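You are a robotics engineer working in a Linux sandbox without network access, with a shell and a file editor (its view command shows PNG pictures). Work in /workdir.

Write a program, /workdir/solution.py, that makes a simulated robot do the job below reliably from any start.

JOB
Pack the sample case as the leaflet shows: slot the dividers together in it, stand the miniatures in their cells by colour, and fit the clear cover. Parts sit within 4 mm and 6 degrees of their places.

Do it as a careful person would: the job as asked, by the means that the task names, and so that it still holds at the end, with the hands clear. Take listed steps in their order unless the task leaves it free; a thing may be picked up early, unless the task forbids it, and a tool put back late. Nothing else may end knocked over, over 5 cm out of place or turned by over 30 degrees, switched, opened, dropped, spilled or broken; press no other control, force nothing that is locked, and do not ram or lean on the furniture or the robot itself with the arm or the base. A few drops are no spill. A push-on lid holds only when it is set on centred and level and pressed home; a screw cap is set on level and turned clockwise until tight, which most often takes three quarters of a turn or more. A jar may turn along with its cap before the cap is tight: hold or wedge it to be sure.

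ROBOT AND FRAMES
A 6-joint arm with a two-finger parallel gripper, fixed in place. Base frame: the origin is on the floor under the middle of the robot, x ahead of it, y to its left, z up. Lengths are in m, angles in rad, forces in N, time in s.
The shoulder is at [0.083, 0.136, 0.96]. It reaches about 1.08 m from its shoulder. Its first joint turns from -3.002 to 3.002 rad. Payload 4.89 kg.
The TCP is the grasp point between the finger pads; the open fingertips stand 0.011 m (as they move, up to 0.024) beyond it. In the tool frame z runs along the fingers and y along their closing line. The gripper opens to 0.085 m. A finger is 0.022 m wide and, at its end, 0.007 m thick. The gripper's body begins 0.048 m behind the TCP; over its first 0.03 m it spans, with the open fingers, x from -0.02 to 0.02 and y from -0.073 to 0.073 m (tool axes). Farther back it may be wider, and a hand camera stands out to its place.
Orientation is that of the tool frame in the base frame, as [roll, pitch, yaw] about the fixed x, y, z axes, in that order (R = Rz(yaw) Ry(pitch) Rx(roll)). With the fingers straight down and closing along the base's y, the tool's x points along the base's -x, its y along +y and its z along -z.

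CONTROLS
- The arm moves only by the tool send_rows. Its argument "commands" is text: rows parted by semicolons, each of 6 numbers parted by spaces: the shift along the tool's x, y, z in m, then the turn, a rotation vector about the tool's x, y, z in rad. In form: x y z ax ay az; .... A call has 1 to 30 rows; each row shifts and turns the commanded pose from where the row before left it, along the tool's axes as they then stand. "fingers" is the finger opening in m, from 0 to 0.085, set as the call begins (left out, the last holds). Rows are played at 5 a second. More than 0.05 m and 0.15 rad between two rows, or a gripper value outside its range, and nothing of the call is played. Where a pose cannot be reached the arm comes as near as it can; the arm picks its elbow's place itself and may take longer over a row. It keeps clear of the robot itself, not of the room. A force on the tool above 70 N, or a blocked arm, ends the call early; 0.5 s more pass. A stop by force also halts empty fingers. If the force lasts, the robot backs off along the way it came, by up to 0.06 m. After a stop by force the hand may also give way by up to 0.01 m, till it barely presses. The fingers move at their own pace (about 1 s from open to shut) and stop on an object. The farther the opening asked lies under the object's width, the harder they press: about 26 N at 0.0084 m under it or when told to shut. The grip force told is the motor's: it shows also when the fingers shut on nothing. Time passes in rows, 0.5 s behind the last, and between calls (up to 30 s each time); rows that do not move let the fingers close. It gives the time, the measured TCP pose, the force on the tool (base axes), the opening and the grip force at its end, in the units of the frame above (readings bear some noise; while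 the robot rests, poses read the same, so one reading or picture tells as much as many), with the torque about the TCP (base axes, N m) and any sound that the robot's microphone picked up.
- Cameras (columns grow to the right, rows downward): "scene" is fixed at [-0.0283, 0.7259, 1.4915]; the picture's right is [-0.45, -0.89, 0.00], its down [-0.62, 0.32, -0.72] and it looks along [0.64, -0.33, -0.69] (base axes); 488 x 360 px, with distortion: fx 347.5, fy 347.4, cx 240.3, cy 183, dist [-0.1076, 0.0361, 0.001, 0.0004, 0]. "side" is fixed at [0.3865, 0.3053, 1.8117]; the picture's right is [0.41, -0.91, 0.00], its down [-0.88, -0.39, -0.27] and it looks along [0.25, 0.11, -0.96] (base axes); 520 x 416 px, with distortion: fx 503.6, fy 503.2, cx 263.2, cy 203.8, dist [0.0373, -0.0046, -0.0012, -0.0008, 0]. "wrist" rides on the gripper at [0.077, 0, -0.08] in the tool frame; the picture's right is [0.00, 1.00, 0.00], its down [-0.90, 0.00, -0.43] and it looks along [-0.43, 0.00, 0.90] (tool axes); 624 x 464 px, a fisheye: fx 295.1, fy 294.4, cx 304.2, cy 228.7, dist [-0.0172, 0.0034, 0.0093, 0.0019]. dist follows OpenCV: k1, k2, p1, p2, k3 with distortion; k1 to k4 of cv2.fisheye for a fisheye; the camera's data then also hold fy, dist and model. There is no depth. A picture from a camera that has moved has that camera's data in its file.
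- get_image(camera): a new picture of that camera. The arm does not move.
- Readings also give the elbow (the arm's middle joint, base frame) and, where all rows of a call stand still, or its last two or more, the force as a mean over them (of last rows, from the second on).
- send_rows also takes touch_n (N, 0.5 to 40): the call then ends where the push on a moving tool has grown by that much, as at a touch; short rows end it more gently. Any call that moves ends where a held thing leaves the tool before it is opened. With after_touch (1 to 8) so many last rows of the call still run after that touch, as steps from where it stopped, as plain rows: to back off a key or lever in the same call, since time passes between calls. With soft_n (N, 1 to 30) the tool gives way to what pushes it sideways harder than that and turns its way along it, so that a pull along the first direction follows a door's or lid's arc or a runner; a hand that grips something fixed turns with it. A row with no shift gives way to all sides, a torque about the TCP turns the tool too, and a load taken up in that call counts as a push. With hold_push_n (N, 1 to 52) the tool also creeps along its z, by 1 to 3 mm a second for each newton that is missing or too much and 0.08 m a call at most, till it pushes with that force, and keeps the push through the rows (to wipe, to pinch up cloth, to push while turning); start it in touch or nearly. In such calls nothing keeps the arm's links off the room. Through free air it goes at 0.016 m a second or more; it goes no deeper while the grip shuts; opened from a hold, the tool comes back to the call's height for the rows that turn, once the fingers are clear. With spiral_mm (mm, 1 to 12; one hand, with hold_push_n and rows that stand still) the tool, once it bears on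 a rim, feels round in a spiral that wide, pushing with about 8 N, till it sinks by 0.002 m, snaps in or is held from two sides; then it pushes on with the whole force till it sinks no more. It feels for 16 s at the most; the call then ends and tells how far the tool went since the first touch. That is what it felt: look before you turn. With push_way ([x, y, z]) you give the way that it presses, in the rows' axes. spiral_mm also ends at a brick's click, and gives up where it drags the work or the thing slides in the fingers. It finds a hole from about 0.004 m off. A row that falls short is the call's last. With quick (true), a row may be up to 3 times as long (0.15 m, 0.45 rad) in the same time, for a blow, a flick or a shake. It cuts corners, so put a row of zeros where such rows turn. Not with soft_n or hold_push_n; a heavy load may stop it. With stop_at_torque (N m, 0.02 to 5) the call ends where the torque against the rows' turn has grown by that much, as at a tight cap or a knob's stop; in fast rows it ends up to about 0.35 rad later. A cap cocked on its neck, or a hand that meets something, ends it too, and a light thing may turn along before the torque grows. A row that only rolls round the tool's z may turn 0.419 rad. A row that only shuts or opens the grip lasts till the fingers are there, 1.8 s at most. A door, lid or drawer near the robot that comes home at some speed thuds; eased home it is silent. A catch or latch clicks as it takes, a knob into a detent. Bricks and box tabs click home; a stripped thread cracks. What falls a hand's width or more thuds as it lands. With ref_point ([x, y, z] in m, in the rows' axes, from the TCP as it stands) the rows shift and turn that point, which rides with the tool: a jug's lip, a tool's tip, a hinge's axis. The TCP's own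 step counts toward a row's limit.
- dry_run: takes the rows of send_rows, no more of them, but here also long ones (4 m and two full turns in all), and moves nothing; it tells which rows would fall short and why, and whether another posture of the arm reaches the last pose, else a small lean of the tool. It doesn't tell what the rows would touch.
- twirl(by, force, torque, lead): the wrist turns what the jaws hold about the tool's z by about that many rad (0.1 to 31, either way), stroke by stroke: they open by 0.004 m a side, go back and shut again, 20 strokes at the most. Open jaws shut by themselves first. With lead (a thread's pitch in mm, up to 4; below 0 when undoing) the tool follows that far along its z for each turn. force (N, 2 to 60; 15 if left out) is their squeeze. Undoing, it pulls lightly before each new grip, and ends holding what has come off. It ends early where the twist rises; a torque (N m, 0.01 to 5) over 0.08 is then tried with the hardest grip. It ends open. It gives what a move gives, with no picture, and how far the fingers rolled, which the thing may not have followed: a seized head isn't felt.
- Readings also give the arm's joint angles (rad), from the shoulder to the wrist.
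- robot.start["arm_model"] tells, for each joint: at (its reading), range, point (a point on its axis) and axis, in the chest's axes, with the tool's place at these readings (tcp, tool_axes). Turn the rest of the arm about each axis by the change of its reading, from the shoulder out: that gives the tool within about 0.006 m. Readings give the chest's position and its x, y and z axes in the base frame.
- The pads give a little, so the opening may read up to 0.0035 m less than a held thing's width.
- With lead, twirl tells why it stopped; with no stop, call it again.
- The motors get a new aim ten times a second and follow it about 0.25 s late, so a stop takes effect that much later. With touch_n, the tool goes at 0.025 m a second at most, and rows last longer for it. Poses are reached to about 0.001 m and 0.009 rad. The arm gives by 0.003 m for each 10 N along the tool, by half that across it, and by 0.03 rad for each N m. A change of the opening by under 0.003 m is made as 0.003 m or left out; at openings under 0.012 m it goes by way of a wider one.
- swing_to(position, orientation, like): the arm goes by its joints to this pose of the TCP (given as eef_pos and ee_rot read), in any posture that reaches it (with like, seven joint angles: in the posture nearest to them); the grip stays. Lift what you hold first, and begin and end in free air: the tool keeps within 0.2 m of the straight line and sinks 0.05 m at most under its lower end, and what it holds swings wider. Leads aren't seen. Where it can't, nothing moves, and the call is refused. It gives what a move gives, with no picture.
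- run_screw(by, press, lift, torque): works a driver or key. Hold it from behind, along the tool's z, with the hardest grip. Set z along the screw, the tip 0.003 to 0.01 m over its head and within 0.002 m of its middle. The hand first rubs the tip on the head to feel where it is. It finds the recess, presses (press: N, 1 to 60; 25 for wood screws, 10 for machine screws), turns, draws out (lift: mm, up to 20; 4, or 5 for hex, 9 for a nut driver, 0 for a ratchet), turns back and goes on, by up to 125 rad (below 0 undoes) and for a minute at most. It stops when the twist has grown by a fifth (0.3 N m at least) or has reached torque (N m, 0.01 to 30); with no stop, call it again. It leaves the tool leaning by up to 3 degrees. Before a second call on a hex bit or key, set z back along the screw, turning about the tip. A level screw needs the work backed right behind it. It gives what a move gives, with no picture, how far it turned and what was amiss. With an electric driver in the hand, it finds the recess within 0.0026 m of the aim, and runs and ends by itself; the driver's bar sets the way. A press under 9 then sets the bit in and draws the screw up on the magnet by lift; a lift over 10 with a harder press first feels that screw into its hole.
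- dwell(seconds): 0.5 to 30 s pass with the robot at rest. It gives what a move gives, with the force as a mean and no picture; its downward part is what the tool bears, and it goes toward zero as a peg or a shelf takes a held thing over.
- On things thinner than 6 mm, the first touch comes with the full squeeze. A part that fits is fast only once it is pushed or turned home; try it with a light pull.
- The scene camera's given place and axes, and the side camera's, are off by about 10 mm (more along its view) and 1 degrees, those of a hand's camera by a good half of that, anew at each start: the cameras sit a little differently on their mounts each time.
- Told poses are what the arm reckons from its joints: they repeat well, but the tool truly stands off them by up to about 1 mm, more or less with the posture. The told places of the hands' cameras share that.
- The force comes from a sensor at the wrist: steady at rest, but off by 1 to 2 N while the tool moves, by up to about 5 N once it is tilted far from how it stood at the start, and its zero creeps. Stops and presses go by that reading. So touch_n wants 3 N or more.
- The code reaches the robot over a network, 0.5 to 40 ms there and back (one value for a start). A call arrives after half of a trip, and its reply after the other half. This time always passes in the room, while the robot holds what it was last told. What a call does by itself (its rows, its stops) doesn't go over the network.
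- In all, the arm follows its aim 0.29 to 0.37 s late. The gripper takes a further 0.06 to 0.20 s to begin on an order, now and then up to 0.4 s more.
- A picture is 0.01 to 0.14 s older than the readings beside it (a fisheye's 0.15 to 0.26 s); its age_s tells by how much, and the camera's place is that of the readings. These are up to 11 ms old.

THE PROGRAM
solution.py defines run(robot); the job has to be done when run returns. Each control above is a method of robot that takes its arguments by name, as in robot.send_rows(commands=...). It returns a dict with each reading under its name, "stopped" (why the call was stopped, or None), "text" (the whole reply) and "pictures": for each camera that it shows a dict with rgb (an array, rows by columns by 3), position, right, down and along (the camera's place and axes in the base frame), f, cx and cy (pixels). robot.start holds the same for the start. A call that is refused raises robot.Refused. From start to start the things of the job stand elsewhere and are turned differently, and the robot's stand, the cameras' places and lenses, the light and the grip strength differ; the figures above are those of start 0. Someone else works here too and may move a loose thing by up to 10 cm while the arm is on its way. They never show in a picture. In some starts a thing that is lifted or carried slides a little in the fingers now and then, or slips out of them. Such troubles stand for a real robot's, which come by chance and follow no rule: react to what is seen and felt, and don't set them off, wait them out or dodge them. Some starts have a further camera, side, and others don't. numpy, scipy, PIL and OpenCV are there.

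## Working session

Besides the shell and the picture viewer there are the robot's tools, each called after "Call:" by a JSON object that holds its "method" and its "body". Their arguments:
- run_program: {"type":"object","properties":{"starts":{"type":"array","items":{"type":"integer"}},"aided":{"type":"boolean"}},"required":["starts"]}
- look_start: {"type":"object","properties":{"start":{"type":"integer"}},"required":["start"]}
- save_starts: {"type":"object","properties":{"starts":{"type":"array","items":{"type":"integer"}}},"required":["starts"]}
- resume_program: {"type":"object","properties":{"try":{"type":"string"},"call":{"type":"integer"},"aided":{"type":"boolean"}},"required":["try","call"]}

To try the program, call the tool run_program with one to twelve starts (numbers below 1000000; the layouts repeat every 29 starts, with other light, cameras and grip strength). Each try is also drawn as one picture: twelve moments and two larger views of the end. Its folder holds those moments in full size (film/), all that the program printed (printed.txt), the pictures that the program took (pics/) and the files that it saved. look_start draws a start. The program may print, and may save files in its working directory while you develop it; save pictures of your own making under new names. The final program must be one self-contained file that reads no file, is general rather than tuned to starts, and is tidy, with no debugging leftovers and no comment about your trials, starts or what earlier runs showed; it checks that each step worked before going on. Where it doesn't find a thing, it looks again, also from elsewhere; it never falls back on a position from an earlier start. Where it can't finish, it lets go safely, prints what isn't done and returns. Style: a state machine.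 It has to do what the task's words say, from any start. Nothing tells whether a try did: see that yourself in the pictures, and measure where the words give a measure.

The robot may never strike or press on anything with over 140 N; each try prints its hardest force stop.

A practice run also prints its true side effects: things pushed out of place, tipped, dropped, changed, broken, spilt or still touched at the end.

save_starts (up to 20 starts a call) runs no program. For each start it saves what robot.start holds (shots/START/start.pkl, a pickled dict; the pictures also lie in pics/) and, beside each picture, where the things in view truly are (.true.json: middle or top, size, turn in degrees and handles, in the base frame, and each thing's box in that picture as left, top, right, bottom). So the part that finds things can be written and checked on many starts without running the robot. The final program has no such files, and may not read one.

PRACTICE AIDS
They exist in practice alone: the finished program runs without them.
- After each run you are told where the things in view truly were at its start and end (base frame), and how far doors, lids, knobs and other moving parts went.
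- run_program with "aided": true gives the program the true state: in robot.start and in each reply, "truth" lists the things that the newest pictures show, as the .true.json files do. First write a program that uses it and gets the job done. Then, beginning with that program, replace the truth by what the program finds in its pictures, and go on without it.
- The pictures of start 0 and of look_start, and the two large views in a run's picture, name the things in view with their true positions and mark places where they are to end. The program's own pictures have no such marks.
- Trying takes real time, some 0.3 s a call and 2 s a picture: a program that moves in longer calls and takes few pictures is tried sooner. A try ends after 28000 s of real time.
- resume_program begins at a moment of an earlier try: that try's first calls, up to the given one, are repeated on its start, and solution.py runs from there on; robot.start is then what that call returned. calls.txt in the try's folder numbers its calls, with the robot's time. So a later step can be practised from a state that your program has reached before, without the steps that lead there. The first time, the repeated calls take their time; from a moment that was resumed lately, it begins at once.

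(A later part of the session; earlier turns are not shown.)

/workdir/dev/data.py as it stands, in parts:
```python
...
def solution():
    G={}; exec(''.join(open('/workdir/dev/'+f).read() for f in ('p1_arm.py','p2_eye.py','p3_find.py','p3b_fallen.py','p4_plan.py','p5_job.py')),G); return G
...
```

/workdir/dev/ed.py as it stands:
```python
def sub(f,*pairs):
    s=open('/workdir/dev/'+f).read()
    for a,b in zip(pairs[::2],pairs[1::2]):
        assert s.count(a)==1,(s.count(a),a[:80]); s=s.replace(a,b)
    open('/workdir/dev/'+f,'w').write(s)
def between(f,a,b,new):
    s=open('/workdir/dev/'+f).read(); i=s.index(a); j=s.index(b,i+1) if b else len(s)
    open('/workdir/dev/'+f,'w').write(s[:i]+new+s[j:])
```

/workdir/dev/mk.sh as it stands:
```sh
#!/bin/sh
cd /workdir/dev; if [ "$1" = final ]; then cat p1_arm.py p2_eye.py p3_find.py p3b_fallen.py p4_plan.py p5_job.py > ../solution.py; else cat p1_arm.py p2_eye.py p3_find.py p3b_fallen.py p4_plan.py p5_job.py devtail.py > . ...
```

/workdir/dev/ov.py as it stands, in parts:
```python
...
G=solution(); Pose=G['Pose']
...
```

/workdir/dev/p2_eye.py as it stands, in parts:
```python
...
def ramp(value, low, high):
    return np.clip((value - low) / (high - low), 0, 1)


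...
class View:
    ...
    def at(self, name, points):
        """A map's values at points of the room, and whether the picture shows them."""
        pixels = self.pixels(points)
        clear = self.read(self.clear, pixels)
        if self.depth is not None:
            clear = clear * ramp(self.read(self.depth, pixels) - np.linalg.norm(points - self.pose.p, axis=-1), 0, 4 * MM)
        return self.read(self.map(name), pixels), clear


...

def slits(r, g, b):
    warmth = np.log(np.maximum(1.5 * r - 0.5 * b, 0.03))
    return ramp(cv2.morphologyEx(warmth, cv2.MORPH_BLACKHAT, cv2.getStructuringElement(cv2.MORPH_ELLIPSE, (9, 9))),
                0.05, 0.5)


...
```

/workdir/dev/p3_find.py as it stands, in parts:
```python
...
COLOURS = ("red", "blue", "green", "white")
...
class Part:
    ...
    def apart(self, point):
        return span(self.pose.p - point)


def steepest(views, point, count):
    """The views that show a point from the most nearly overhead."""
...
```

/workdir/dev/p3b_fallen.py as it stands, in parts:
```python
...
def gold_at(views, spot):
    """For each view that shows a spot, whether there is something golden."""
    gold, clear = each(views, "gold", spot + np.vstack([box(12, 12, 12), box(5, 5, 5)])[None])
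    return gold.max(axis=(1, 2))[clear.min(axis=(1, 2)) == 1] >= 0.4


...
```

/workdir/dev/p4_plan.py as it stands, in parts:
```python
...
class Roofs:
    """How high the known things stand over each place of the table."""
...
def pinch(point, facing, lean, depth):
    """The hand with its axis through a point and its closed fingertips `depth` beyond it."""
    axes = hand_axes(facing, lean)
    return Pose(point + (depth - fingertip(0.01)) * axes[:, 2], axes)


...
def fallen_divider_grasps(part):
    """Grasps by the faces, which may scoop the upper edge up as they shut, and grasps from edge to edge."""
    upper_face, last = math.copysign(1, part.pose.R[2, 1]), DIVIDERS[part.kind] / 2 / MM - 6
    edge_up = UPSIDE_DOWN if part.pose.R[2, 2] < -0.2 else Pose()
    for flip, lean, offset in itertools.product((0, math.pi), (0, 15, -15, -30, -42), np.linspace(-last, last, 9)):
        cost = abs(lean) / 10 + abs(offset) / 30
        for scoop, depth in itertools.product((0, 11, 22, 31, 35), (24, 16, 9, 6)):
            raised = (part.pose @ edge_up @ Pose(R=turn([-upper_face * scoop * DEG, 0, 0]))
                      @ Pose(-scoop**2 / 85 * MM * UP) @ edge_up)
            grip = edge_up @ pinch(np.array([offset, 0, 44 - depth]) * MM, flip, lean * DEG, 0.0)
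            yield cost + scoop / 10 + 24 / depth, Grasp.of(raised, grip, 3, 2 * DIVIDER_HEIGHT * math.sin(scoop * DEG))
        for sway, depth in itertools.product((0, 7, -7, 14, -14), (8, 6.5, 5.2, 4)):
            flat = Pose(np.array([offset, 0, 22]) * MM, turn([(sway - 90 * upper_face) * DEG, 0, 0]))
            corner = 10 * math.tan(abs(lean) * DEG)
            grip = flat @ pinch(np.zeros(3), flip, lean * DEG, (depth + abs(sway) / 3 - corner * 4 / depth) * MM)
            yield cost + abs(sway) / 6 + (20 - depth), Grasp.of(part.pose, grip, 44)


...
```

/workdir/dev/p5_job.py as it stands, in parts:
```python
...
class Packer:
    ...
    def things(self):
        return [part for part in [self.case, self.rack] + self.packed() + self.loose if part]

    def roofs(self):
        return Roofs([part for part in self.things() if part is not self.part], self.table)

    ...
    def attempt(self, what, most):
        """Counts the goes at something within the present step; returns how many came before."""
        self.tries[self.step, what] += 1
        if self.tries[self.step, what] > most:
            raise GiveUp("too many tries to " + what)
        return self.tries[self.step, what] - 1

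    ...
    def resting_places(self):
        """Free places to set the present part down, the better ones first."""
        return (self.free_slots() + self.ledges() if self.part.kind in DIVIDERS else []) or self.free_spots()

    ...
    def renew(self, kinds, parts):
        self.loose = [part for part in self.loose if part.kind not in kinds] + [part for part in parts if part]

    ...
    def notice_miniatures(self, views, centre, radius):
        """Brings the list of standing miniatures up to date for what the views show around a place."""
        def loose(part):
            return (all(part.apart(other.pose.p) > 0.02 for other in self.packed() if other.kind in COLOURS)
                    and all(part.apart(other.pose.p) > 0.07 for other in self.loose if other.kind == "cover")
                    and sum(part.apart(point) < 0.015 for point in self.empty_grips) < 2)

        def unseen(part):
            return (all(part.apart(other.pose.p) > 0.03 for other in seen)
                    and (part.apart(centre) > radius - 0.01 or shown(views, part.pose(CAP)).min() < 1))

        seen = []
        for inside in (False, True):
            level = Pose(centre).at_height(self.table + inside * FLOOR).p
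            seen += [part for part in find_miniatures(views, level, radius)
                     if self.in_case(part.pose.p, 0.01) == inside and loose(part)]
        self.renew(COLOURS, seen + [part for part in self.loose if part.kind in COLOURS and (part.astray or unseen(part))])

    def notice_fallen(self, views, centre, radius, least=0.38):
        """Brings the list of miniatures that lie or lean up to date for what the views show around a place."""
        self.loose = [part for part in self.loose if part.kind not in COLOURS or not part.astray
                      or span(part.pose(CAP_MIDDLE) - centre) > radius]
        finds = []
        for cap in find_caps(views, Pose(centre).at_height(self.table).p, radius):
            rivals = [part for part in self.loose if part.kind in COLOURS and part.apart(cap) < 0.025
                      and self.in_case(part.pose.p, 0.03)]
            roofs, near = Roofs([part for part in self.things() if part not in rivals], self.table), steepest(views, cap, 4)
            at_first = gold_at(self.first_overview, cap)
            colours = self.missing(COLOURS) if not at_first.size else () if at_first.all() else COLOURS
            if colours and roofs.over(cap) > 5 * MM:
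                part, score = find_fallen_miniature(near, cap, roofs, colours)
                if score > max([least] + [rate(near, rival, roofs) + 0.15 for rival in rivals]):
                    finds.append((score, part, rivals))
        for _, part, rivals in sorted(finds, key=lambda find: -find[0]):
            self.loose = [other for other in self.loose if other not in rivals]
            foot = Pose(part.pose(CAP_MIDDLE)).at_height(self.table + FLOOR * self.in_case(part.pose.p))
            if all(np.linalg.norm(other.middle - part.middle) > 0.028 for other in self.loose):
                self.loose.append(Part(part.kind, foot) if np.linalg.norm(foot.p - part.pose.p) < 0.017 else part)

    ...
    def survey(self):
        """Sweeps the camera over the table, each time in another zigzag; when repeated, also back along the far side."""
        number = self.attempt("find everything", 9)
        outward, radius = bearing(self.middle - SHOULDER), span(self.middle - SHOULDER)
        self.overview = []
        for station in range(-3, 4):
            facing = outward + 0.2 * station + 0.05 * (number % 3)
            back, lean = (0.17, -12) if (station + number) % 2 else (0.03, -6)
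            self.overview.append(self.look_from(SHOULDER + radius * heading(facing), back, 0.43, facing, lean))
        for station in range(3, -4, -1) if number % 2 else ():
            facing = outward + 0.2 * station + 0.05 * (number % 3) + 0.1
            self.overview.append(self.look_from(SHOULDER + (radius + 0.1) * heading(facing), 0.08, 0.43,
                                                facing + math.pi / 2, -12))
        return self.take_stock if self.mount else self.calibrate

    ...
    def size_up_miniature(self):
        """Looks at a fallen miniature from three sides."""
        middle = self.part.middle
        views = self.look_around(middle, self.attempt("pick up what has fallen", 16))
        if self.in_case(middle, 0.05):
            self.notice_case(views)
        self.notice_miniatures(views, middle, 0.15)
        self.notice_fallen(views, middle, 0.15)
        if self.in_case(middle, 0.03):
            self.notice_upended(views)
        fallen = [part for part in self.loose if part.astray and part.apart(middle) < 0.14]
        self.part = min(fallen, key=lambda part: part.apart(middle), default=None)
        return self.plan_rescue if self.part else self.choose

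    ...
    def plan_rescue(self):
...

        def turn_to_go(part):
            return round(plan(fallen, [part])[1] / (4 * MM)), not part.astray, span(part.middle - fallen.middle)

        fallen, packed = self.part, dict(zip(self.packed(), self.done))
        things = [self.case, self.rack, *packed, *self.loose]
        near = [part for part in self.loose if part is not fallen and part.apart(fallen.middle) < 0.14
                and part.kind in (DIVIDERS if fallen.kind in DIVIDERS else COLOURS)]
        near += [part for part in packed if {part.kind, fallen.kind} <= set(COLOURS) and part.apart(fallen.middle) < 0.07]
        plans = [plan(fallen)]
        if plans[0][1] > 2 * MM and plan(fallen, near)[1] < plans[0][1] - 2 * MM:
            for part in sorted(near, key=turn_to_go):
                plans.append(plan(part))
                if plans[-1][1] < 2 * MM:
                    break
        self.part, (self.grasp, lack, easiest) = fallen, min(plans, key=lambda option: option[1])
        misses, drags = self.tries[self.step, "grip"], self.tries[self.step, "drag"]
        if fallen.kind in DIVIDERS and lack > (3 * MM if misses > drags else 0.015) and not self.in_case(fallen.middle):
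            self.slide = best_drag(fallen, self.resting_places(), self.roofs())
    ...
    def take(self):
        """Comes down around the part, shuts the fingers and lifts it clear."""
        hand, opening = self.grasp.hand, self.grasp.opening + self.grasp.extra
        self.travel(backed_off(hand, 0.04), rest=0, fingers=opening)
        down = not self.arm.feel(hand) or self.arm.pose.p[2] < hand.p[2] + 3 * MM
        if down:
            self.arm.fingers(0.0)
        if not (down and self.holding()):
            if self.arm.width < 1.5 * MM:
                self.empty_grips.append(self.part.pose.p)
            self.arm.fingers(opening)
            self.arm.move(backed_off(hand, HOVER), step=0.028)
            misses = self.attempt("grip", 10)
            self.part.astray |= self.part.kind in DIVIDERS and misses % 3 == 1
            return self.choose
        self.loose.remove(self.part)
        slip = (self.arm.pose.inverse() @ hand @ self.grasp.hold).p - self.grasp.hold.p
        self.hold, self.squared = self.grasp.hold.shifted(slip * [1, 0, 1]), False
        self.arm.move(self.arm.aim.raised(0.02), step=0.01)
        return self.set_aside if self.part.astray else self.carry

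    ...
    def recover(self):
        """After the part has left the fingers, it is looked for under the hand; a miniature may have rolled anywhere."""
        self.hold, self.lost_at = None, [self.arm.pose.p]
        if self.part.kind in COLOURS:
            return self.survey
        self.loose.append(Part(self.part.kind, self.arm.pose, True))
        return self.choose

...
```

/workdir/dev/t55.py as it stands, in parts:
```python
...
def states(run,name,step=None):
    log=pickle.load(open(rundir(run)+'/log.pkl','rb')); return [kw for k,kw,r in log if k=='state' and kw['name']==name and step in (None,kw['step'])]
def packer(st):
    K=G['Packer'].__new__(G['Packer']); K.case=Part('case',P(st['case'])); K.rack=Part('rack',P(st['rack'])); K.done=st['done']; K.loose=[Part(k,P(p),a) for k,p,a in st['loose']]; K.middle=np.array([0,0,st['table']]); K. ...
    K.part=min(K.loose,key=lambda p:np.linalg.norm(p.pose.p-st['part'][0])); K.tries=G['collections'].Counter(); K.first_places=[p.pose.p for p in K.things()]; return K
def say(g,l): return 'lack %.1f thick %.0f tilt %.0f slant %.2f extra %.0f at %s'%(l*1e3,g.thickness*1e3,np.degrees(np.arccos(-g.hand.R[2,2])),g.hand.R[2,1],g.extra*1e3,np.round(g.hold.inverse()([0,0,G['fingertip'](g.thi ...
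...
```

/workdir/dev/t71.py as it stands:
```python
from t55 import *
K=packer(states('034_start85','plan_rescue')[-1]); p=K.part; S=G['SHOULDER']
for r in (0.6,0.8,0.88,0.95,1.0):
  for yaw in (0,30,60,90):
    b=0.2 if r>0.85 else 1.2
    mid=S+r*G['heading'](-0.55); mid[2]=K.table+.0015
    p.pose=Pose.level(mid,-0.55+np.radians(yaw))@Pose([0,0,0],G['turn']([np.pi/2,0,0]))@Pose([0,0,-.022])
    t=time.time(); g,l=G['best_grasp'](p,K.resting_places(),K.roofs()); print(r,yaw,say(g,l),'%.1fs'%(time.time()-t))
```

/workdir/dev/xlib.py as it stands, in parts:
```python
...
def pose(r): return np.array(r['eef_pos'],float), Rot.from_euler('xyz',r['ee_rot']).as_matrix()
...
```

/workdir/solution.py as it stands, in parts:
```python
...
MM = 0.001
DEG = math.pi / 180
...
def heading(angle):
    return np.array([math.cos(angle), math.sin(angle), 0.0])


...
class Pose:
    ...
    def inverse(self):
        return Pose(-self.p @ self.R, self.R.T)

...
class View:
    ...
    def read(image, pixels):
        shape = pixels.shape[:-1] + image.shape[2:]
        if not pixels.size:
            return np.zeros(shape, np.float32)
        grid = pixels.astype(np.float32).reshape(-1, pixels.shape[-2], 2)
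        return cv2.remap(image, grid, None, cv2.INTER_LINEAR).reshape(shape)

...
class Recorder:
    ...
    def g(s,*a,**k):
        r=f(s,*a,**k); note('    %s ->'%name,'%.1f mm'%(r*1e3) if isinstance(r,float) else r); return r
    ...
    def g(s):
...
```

```bash
cd /workdir/dev; sed -n 140,377p p2_eye.py
```

```text
def rims(*channels):
    slopes = np.gradient(cv2.GaussianBlur(np.log(np.dstack(channels)), (0, 0), 0.7), axis=(0, 1))
    return np.tanh(np.sqrt(np.square(slopes).mean(axis=(0, 3))) / 0.03)


# How much a spot looks like a material, a narrow dark slit, a brass bar or an edge, from 0 to 1.
LIKENESS = {
    "slit": slits,
    "rim": rims,
    "bar": bars,
    "brass": brass,
    "case": lambda r, g, b: (ramp(r / g, 1.04, 1.16) * ramp(g, 0.72, 0.52) * ramp(r / g, 2.6, 2.1)
                             * ramp(g / b, 1.55, 1.3)),
    "gold": lambda r, g, b: (np.maximum(ramp(b / g, 0.66, 0.46), ramp(b / g, 0.93, 0.85) * ramp(g, 1.35, 1.55))
                             * ramp(g / r, 0.55, 0.66) * ramp(g / r, 1.15, 1.05)),
    "tan": lambda r, g, b: (ramp(b / g, 0.92, 0.82) * ramp(b / g, 0.35, 0.48) * ramp(g / r, 0.55, 0.65)
                            * ramp(g / r, 1.05, 0.99)),
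    "cream": lambda r, g, b: (ramp(b / g, 0.94, 0.88) * ramp(b / g, 0.62, 0.72) * ramp(g / r, 0.86, 0.92)
                              * ramp(g, 0.3, 0.5)),
    "birch": lambda r, g, b: (ramp(g / r, 0.83, 0.88) * ramp(g / r, 0.98, 0.955) * ramp(b / g, 0.70, 0.78)
                              * ramp(g, 0.3, 0.45)),
    "red": lambda r, g, b: ramp(r / g, 1.6, 2.4) * ramp(r, 0.3, 0.5) * ramp(b / g, 0.7, 0.9),
    "blue": lambda r, g, b: ramp(b / np.maximum(r, g), 1.2, 1.7),
    "green": lambda r, g, b: ramp(g / r, 1.25, 1.8) * ramp(g / b, 1.05, 1.3),
    "white": lambda r, g, b: (ramp(np.minimum(np.minimum(r, g), b) / np.maximum(np.maximum(r, g), b), 0.68, 0.8)
                              * ramp(g, 0.45, 0.7)),
    "ivory": lambda r, g, b: ramp(b / r, 0.62, 0.75) * ramp(b / r, 1.02, 0.95) * ramp(g, 0.5, 1.3),
}


# ---------------------------------------------------------------- fitting outlines

def silhouette(view, points):
    """The corners of a convex solid that lie on its outline, in order around it."""
    towards = unit(points.mean(axis=0) - view.pose.p)
    across = unit(np.cross(towards, view.pose.R[:, 0]))
    local = (points - view.pose.p) @ np.column_stack([across, np.cross(towards, across), towards])
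    flat = local[:, :2] / np.maximum(local[:, 2:], 1e-3)
    return points[cv2.convexHull(flat.astype(np.float32), returnPoints=False)[:, 0]]


def covered(view, rim, points, margin):
    """Whether points are seen inside an outline, or outside it by less than an angle."""
    rays = unit(rim - view.pose.p)
    walls = np.cross(rays, np.roll(rays, -1, axis=0))
    walls = unit(walls[np.linalg.norm(walls, axis=1) > 1e-9])
    walls *= np.sign(walls @ rays.mean(axis=0))[:, None]
    return (unit(points - view.pose.p) @ walls.T).min(axis=1) > -margin


def outline(view, pose, pieces, hiders=(), spacing=4.0):
    """Spots on the visible outline of a part: own coordinates, pixels and outward normals."""
    rims = [silhouette(view, pose(piece)) for piece in pieces]
    points, normals = [], []
    for rim in rims:
        loop = np.vstack([rim, rim[:1]])
        sides = np.diff(loop, axis=0)
        lengths = np.linalg.norm(np.diff(view.pixels(loop), axis=0), axis=1) + 1e-6
        starts = np.r_[0, np.cumsum(lengths)]
        count = max(16, int(starts[-1] / spacing))
        where = (np.arange(count) + 0.5) * starts[-1] / count
        index = np.searchsorted(starts, where) - 1
        spots = loop[index] + sides[index] * ((where - starts[index]) / lengths[index])[:, None]
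        outward = unit(np.cross(sides[index], spots - view.pose.p))
        outward *= np.sign(((spots - rim.mean(axis=0)) * outward).sum(axis=1))[:, None]
        keep = np.ones(count, bool)
        for other in rims:
            if other is not rim:
                keep &= ~covered(view, other, spots, 0.0)
        for other in hiders:
            keep &= ~covered(view, silhouette(view, other), spots, 0.012) | (spots[:, 2] > other[:, 2].max())
        along = unit(view.pixels(spots + 1e-4 * unit(sides[index])) - view.pixels(spots))
        normal = along[:, ::-1] * [1, -1]
        normal *= np.sign(((view.pixels(spots + 1e-4 * outward) - view.pixels(spots)) * normal).sum(axis=1))[:, None]
        points.append(spots[keep])
        normals.append(normal[keep])
    points, normals = np.vstack(points), np.vstack(normals)
    pixels = view.pixels(points)
    shown = view.read(view.clear, pixels) > 0.99
    return pose.inverse()(points[shown]), pixels[shown], normals[shown]


def find_edges(view, contrast, pixels, normals, reach, least):
    """How far out along each normal the contrast drops most, and whether it drops enough."""
    steps = np.arange(-reach - 3, reach + 3.01, 0.5)
    lines = pixels[:, None] + steps[:, None] * normals[:, None]
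    aside = normals[:, None, ::-1] * [1, -1]
    profile = np.mean([view.read(view.map(contrast), lines + k * aside) for k in (-1.2, 0, 1.2)], axis=0)
    drop = -2 * gaussian_filter1d(profile, 1.6, axis=1, order=1)[:, 5:-5]
    steps = steps[5:-5]
    peaks = (drop[:, 1:-1] >= drop[:, :-2]) & (drop[:, 1:-1] > drop[:, 2:])
    merit = np.where(peaks, drop[:, 1:-1] * (1 - 0.5 * (steps[1:-1] / reach) ** 2), 0)
    best = merit.argmax(axis=1) + 1
    before, peak, after = (drop[np.arange(len(best)), best + k] for k in (-1, 0, 1))
    offset = steps[best] + 0.25 * (before - after) / np.minimum(before - 2 * peak + after, -1e-6)
    return offset, (merit.max(axis=1) > 0) & (peak > least)


@dataclass
class Look:
    """Convex pieces of a part whose joint outline shows in one contrast."""
    pieces: list
    contrast: str
    least: float = 0.04


@dataclass
class Fit:
    pose: Pose
    support: float
    spots: int
    spread: np.ndarray
    mount: Pose = None


SLIDING = (1, 1, 0, 0, 0, 0)


def fit(views, pose, looks, freedom, reaches=(10, 6, 3, 2), hiders=(), mount=None):
    """Lays a part's outline onto the edges in the views.

    `freedom` is how far (m, rad) each of the part's six coordinates may be expected to be off.
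    Where a `mount` is given, the camera's seat on the hand is fitted as well.
    """
    give = np.r_[freedom, [0.01] * 3 + [0.02] * 3 if mount else []]
    active = np.flatnonzero(give)
    first_pose, first_mount, state = pose, mount, np.zeros(len(give))

    def placed(values):
        return first_pose.nudged(values[:6]), mount and first_mount.nudged(values[6:])

    def misses(values, marks):
        part, seat = placed(values)
        return np.concatenate([((view.pixels(part(own), seat and view.hand @ seat) - target) * normal).sum(axis=1)
                               for view, own, target, normal in marks])

    result = Fit(pose, 0.0, 0, np.full(6, np.inf), mount)
    for reach in reaches:
        marks, total = [], 0
        for view, look in itertools.product(views, looks):
            if mount:
                view.pose = view.hand @ result.mount
            own, pixels, normals = outline(view, result.pose, look.pieces, hiders)
            total += len(own)
            offset, found = find_edges(view, look.contrast, pixels, normals, reach, look.least)
            marks.append((view, own[found], (pixels + offset[:, None] * normals)[found], normals[found]))
        if sum(len(mark[1]) for mark in marks) < 8:
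            return Fit(result.pose, 0.0, total, np.full(6, np.inf), result.mount)
        miss = misses(state, marks)
        slopes = np.column_stack([(misses(state + 1e-5 * np.eye(len(give))[k], marks) - miss) / 1e-5 for k in active])
        prior = np.diag(1 / give[active] ** 2)
        change = np.zeros(len(active))
        for scale in np.geomspace(reach / 2, max(reach / 8, 0.35), 6):
            weight = 1 / (1 + ((miss + slopes @ change) / scale) ** 2) ** 2
            normal_matrix = slopes.T @ (slopes * weight[:, None]) + prior
            change = -np.linalg.solve(normal_matrix, slopes.T @ (weight * miss) + prior @ state[active])
        state[active] += change
        spread = np.zeros(len(give))
        spread[active] = np.sqrt(np.diag(np.linalg.inv(normal_matrix)))
        part, seat = placed(state)
        result = Fit(part, np.sum(np.abs(miss + slopes @ change) < 1.0) / total, total, spread[:6], seat)
    return result


# ---------------------------------------------------------------- searching the table

def each(views, name, points):
    """A map's values at the points in each of the views, and whether that view shows them."""
    return np.array([view.at(name, points) for view in views]).swapaxes(0, 1)


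def lay(views, name, points):
    """The mean of a map over the views that show each of the points, steeper looks counting more."""
    total = weights = 0
    for view in views:
        values, shown = view.at(name, points)
        weight = shown * unit(view.pose.p - points)[..., 2] ** 6
        total, weights = total + values * weight, weights + weight
    return (total / (weights + 1e-3)).astype(np.float32)


def shown(views, points):
    """1 at the points that one of the views shows."""
    return np.max([view.read(view.clear, view.pixels(points)) for view in views], axis=0)


class Plan:
    """A square grid on the table, onto which pictures are laid at any height."""

    def __init__(self, centre, radius, pitch, margin=0.14):
        self.pitch, self.z = pitch, centre[2]
        count = round((radius + margin) / pitch)
        ticks = np.arange(-count, count + 1) * pitch
        self.x, self.y = np.meshgrid(centre[0] + ticks, centre[1] + ticks)
        self.inside = np.hypot(self.x - centre[0], self.y - centre[1]) <= radius

    def points(self, height):
        return np.dstack([self.x, self.y, np.full_like(self.x, self.z + height)])

    def lay(self, views, name, height):
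        return lay(views, name, self.points(height))

    def stencil(self, yaw, zones):
        """A kernel that sums the weighted means over rectangular frames (weight, outer size, inner size)."""
        half = math.ceil(max(math.hypot(*outer) for _, outer, _ in zones) * MM / 2 / self.pitch)
        x, y = np.meshgrid(*[np.arange(-half, half + 1) * self.pitch] * 2)
        along = np.abs(x * math.cos(yaw) + y * math.sin(yaw))
        across = np.abs(y * math.cos(yaw) - x * math.sin(yaw))

        def within(size):
            return (ramp(size[0] * MM / 2 - along, -self.pitch / 2, self.pitch / 2)
                    * ramp(size[1] * MM / 2 - across, -self.pitch / 2, self.pitch / 2))

        kernel = 0
        for weight, outer, inner in zones:
            area = within(outer) - (within(inner) if inner else 0)
            kernel = kernel + weight * area / area.sum()
        return kernel.astype(np.float32)

    def peaks(self, score, apart, least, most):
        """Grid indices of the highest scores that lie some way apart."""
        score, found = np.where(self.inside, score, -1), []
        while len(found) < most and score.max() > least:
            index = np.unravel_index(score.argmax(), score.shape)
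            found.append(index)
            score[np.hypot(self.x - self.x[index], self.y - self.y[index]) < apart] = -1
        return found

    def search(self, image, zones, least, most=3, step=5 * DEG):
        """The best level poses for a rectangular pattern."""
        best, yaws = np.zeros_like(image), np.zeros_like(image)
        for yaw in np.arange(0, math.pi, step):
            score = cv2.filter2D(image, -1, self.stencil(yaw, zones), borderType=cv2.BORDER_CONSTANT)
            yaws[score > best] = yaw
            best = np.maximum(best, score)
        return [Pose.level([self.x[i], self.y[i], self.z], yaws[i]) for i in self.peaks(best, 0.06, least, most)]
```

```bash
cd /workdir/dev; cat > e.py <<'E'
from ed import *
sub('p4_plan.py','''            corner = 10 * math.tan(abs(lean) * DEG)
            grip = flat @ pinch(np.zeros(3), flip, lean * DEG, (depth + abs(sway) / 3 - corner * 4 / depth) * MM)
''','''            corner_ahead, corner_lower = 10 * np.sign(lean) * heading(flip), 10 * math.tan(abs(lean) * DEG)
            grip = flat @ pinch(corner_ahead * MM, flip, lean * DEG,
                                (depth + abs(sway) / 3 - corner_lower * 4 / depth) * MM)
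''')
s=open('p5_job.py').read(); s=s.replace('"pick up what has fallen", 16','"pick up what has fallen", 24').replace('self.attempt("grip", 10)','self.attempt("grip", 14)'); open('p5_job.py','w').write(s)
E
python3 e.py; ./mk.sh; cat > t76.py <<'E'
from t55 import *
for st in states('038_start26','plan_rescue',1)[4:7]:
    K=packer(st); g,l=G['best_grasp'](K.part,K.resting_places(),K.roofs()); own=G['hand_points'](.044); P=K.part.pose.inverse()(g.hand(own)); k=g.hand(own)[:,2].argmin(); print(say(g,l),'lowest at',np.round(P[k]*1e3))
E
python3 t76.py; python3 t71.py | tail -8; ./mk.sh final; cd /workdir; awk 'length>120{print FILENAME": "FNR": "length}' dev/p[1-5]*_{arm,eye,find,fallen,plan,job}.py 2>/dev/null; python3 - <<'E'
import ast,re,collections
s=open('/workdir/solution.py').read(); t=ast.parse(s)
names=set()
for n in ast.walk(t):
    if isinstance(n,(ast.FunctionDef,ast.ClassDef)): names.add(n.name)
    if isinstance(n,ast.Name) and isinstance(n.ctx,ast.Store): names.add(n.id)
    if isinstance(n,ast.Attribute) and isinstance(n.ctx,ast.Store): names.add(n.attr)
    if isinstance(n,ast.alias): names.add(n.asname or n.name)
loads=collections.Counter([n.id for n in ast.walk(t) if isinstance(n,ast.Name) and isinstance(n.ctx,ast.Load)]+[n.attr for n in ast.walk(t) if isinstance(n,ast.Attribute) and isinstance(n.ctx,ast.Load)])
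print(sorted(n for n in names if not loads[n]))
for f in ast.walk(t):
    if isinstance(f,ast.FunctionDef):
        L={n.id for n in ast.walk(f) if isinstance(n,ast.Name) and isinstance(n.ctx,ast.Load)}
        S={n.id for n in ast.walk(f) if isinstance(n,ast.Name) and isinstance(n.ctx,ast.Store)}|{a.arg for a in f.args.args}
        if S-L-{'_','self'}: print(f.name,S-L)
for k in ("slit","rim","bar","brass","case","gold","tan","cream","birch","ivory","brown","yellow","wood","pale"): print(k,s.count('"%s"'%k),end='; ')
E
```

```text
2062 ../solution.py
lack 0.7 thick 44 tilt 15 slant -0.02 extra 0 at [-74.   1.  22.] lowest at [-84.  -2.  -8.]
lack 0.8 thick 44 tilt 15 slant -0.02 extra 0 at [-74.   1.  22.] lowest at [-84.  -2.  -8.]
lack 1.2 thick 44 tilt 30 slant 0.01 extra 0 at [-76.   4.  22.] lowest at [-85.  -2.  -8.]
0.95 0 lack 0.2 thick 44 tilt 0 slant 0.00 extra 0 at [-42.  -1.  22.] 1.3s
0.95 30 lack 0.2 thick 44 tilt 0 slant 0.00 extra 0 at [-42.  -1.  22.] 1.9s
0.95 60 lack 0.2 thick 44 tilt 0 slant 0.00 extra 0 at [-84.  -1.  22.] 2.0s
0.95 90 lack 6.6 thick 44 tilt 17 slant -0.12 extra 0 at [94. -1. 22.] 1.7s
1.0 0 lack 0.5 thick 44 tilt 0 slant 0.00 extra 0 at [-84.  -1.  22.] 1.3s
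1.0 30 lack 0.5 thick 44 tilt 15 slant 0.00 extra 0 at [-32.   1.  22.] 1.8s
1.0 60 lack 0.6 thick 44 tilt 30 slant 0.00 extra 0 at [-76.   4.  22.] 1.5s
1.0 90 lack 138.8 thick 3 tilt 64 slant -0.86 extra 45 at [ 0.  0. 20.] 1.1s
1954 ../solution.py
dev/p2_eye.py: 114: 122
dev/p5_job.py: 279: 123
dev/p5_job.py: 289: 124
dev/p5_job.py: 344: 121
dev/p5_job.py: 532: 122
dev/p5_job.py: 644: 121
['_', '__call__', '__init__', '__matmul__', 'run']
slits {'g'}
slit 3; rim 3; bar 2; brass 2; case 12; gold 9; tan 3; cream 3; birch 2; ivory 2; brown 2; yellow 4; wood 7; pale 2; 
```

```bash
cd /workdir/dev; cat > e.py <<'E'
from ed import *
sub('p2_eye.py','''            clear = clear * ramp(self.read(self.depth, pixels) - np.linalg.norm(points - self.pose.p, axis=-1), 0, 4 * MM)
''','''            in_front = self.read(self.depth, pixels) - np.linalg.norm(points - self.pose.p, axis=-1)
            clear = clear * ramp(in_front, 0, 4 * MM)
''','def slits(r, g, b):','def slits(r, _, b):')
sub('p5_job.py','''        self.renew(COLOURS, seen + [part for part in self.loose if part.kind in COLOURS and (part.astray or unseen(part))])
''','''        kept = [part for part in self.loose if part.kind in COLOURS and (part.astray or unseen(part))]
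        self.renew(COLOURS, seen + kept)
''','''            roofs, near = Roofs([part for part in self.things() if part not in rivals], self.table), steepest(views, cap, 4)
            at_first = gold_at(self.first_overview, cap)
''','''            roofs = Roofs([part for part in self.things() if part not in rivals], self.table)
            near, at_first = steepest(views, cap, 4), gold_at(self.first_overview, cap)
''','''Sweeps the camera over the table, each time in another zigzag; when repeated, also back along the far side.''','''Sweeps the camera over the table, each time in another zigzag, and every other time along the far side.''',
'''        near += [part for part in packed if {part.kind, fallen.kind} <= set(COLOURS) and part.apart(fallen.middle) < 0.07]
''','''        near += [part for part in packed
                 if {part.kind, fallen.kind} <= set(COLOURS) and part.apart(fallen.middle) < 0.07]
''','After the part has left the fingers, it is looked for under the hand; a miniature may have rolled anywhere.','A part that has left the fingers is looked for under the hand; a miniature may have rolled anywhere.')
E
python3 e.py; sed -i 's/^ONLY=.*/ONLY=False/; s/^ROWS=.*/ROWS=14/' devtail.py; ./inj.sh '[]'; awk 'length>120{print FILENAME": "FNR": "length}' p1_arm.py p2_eye.py p3_find.py p3b_fallen.py p4_plan.py p5_job.py; for f in p1_arm p2_eye p3_find p3b_fallen p4_plan p5_job; do cp $f.py /workdir/tmp/${f}_v039.py; done
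```

```text
2065 ../solution.py
```

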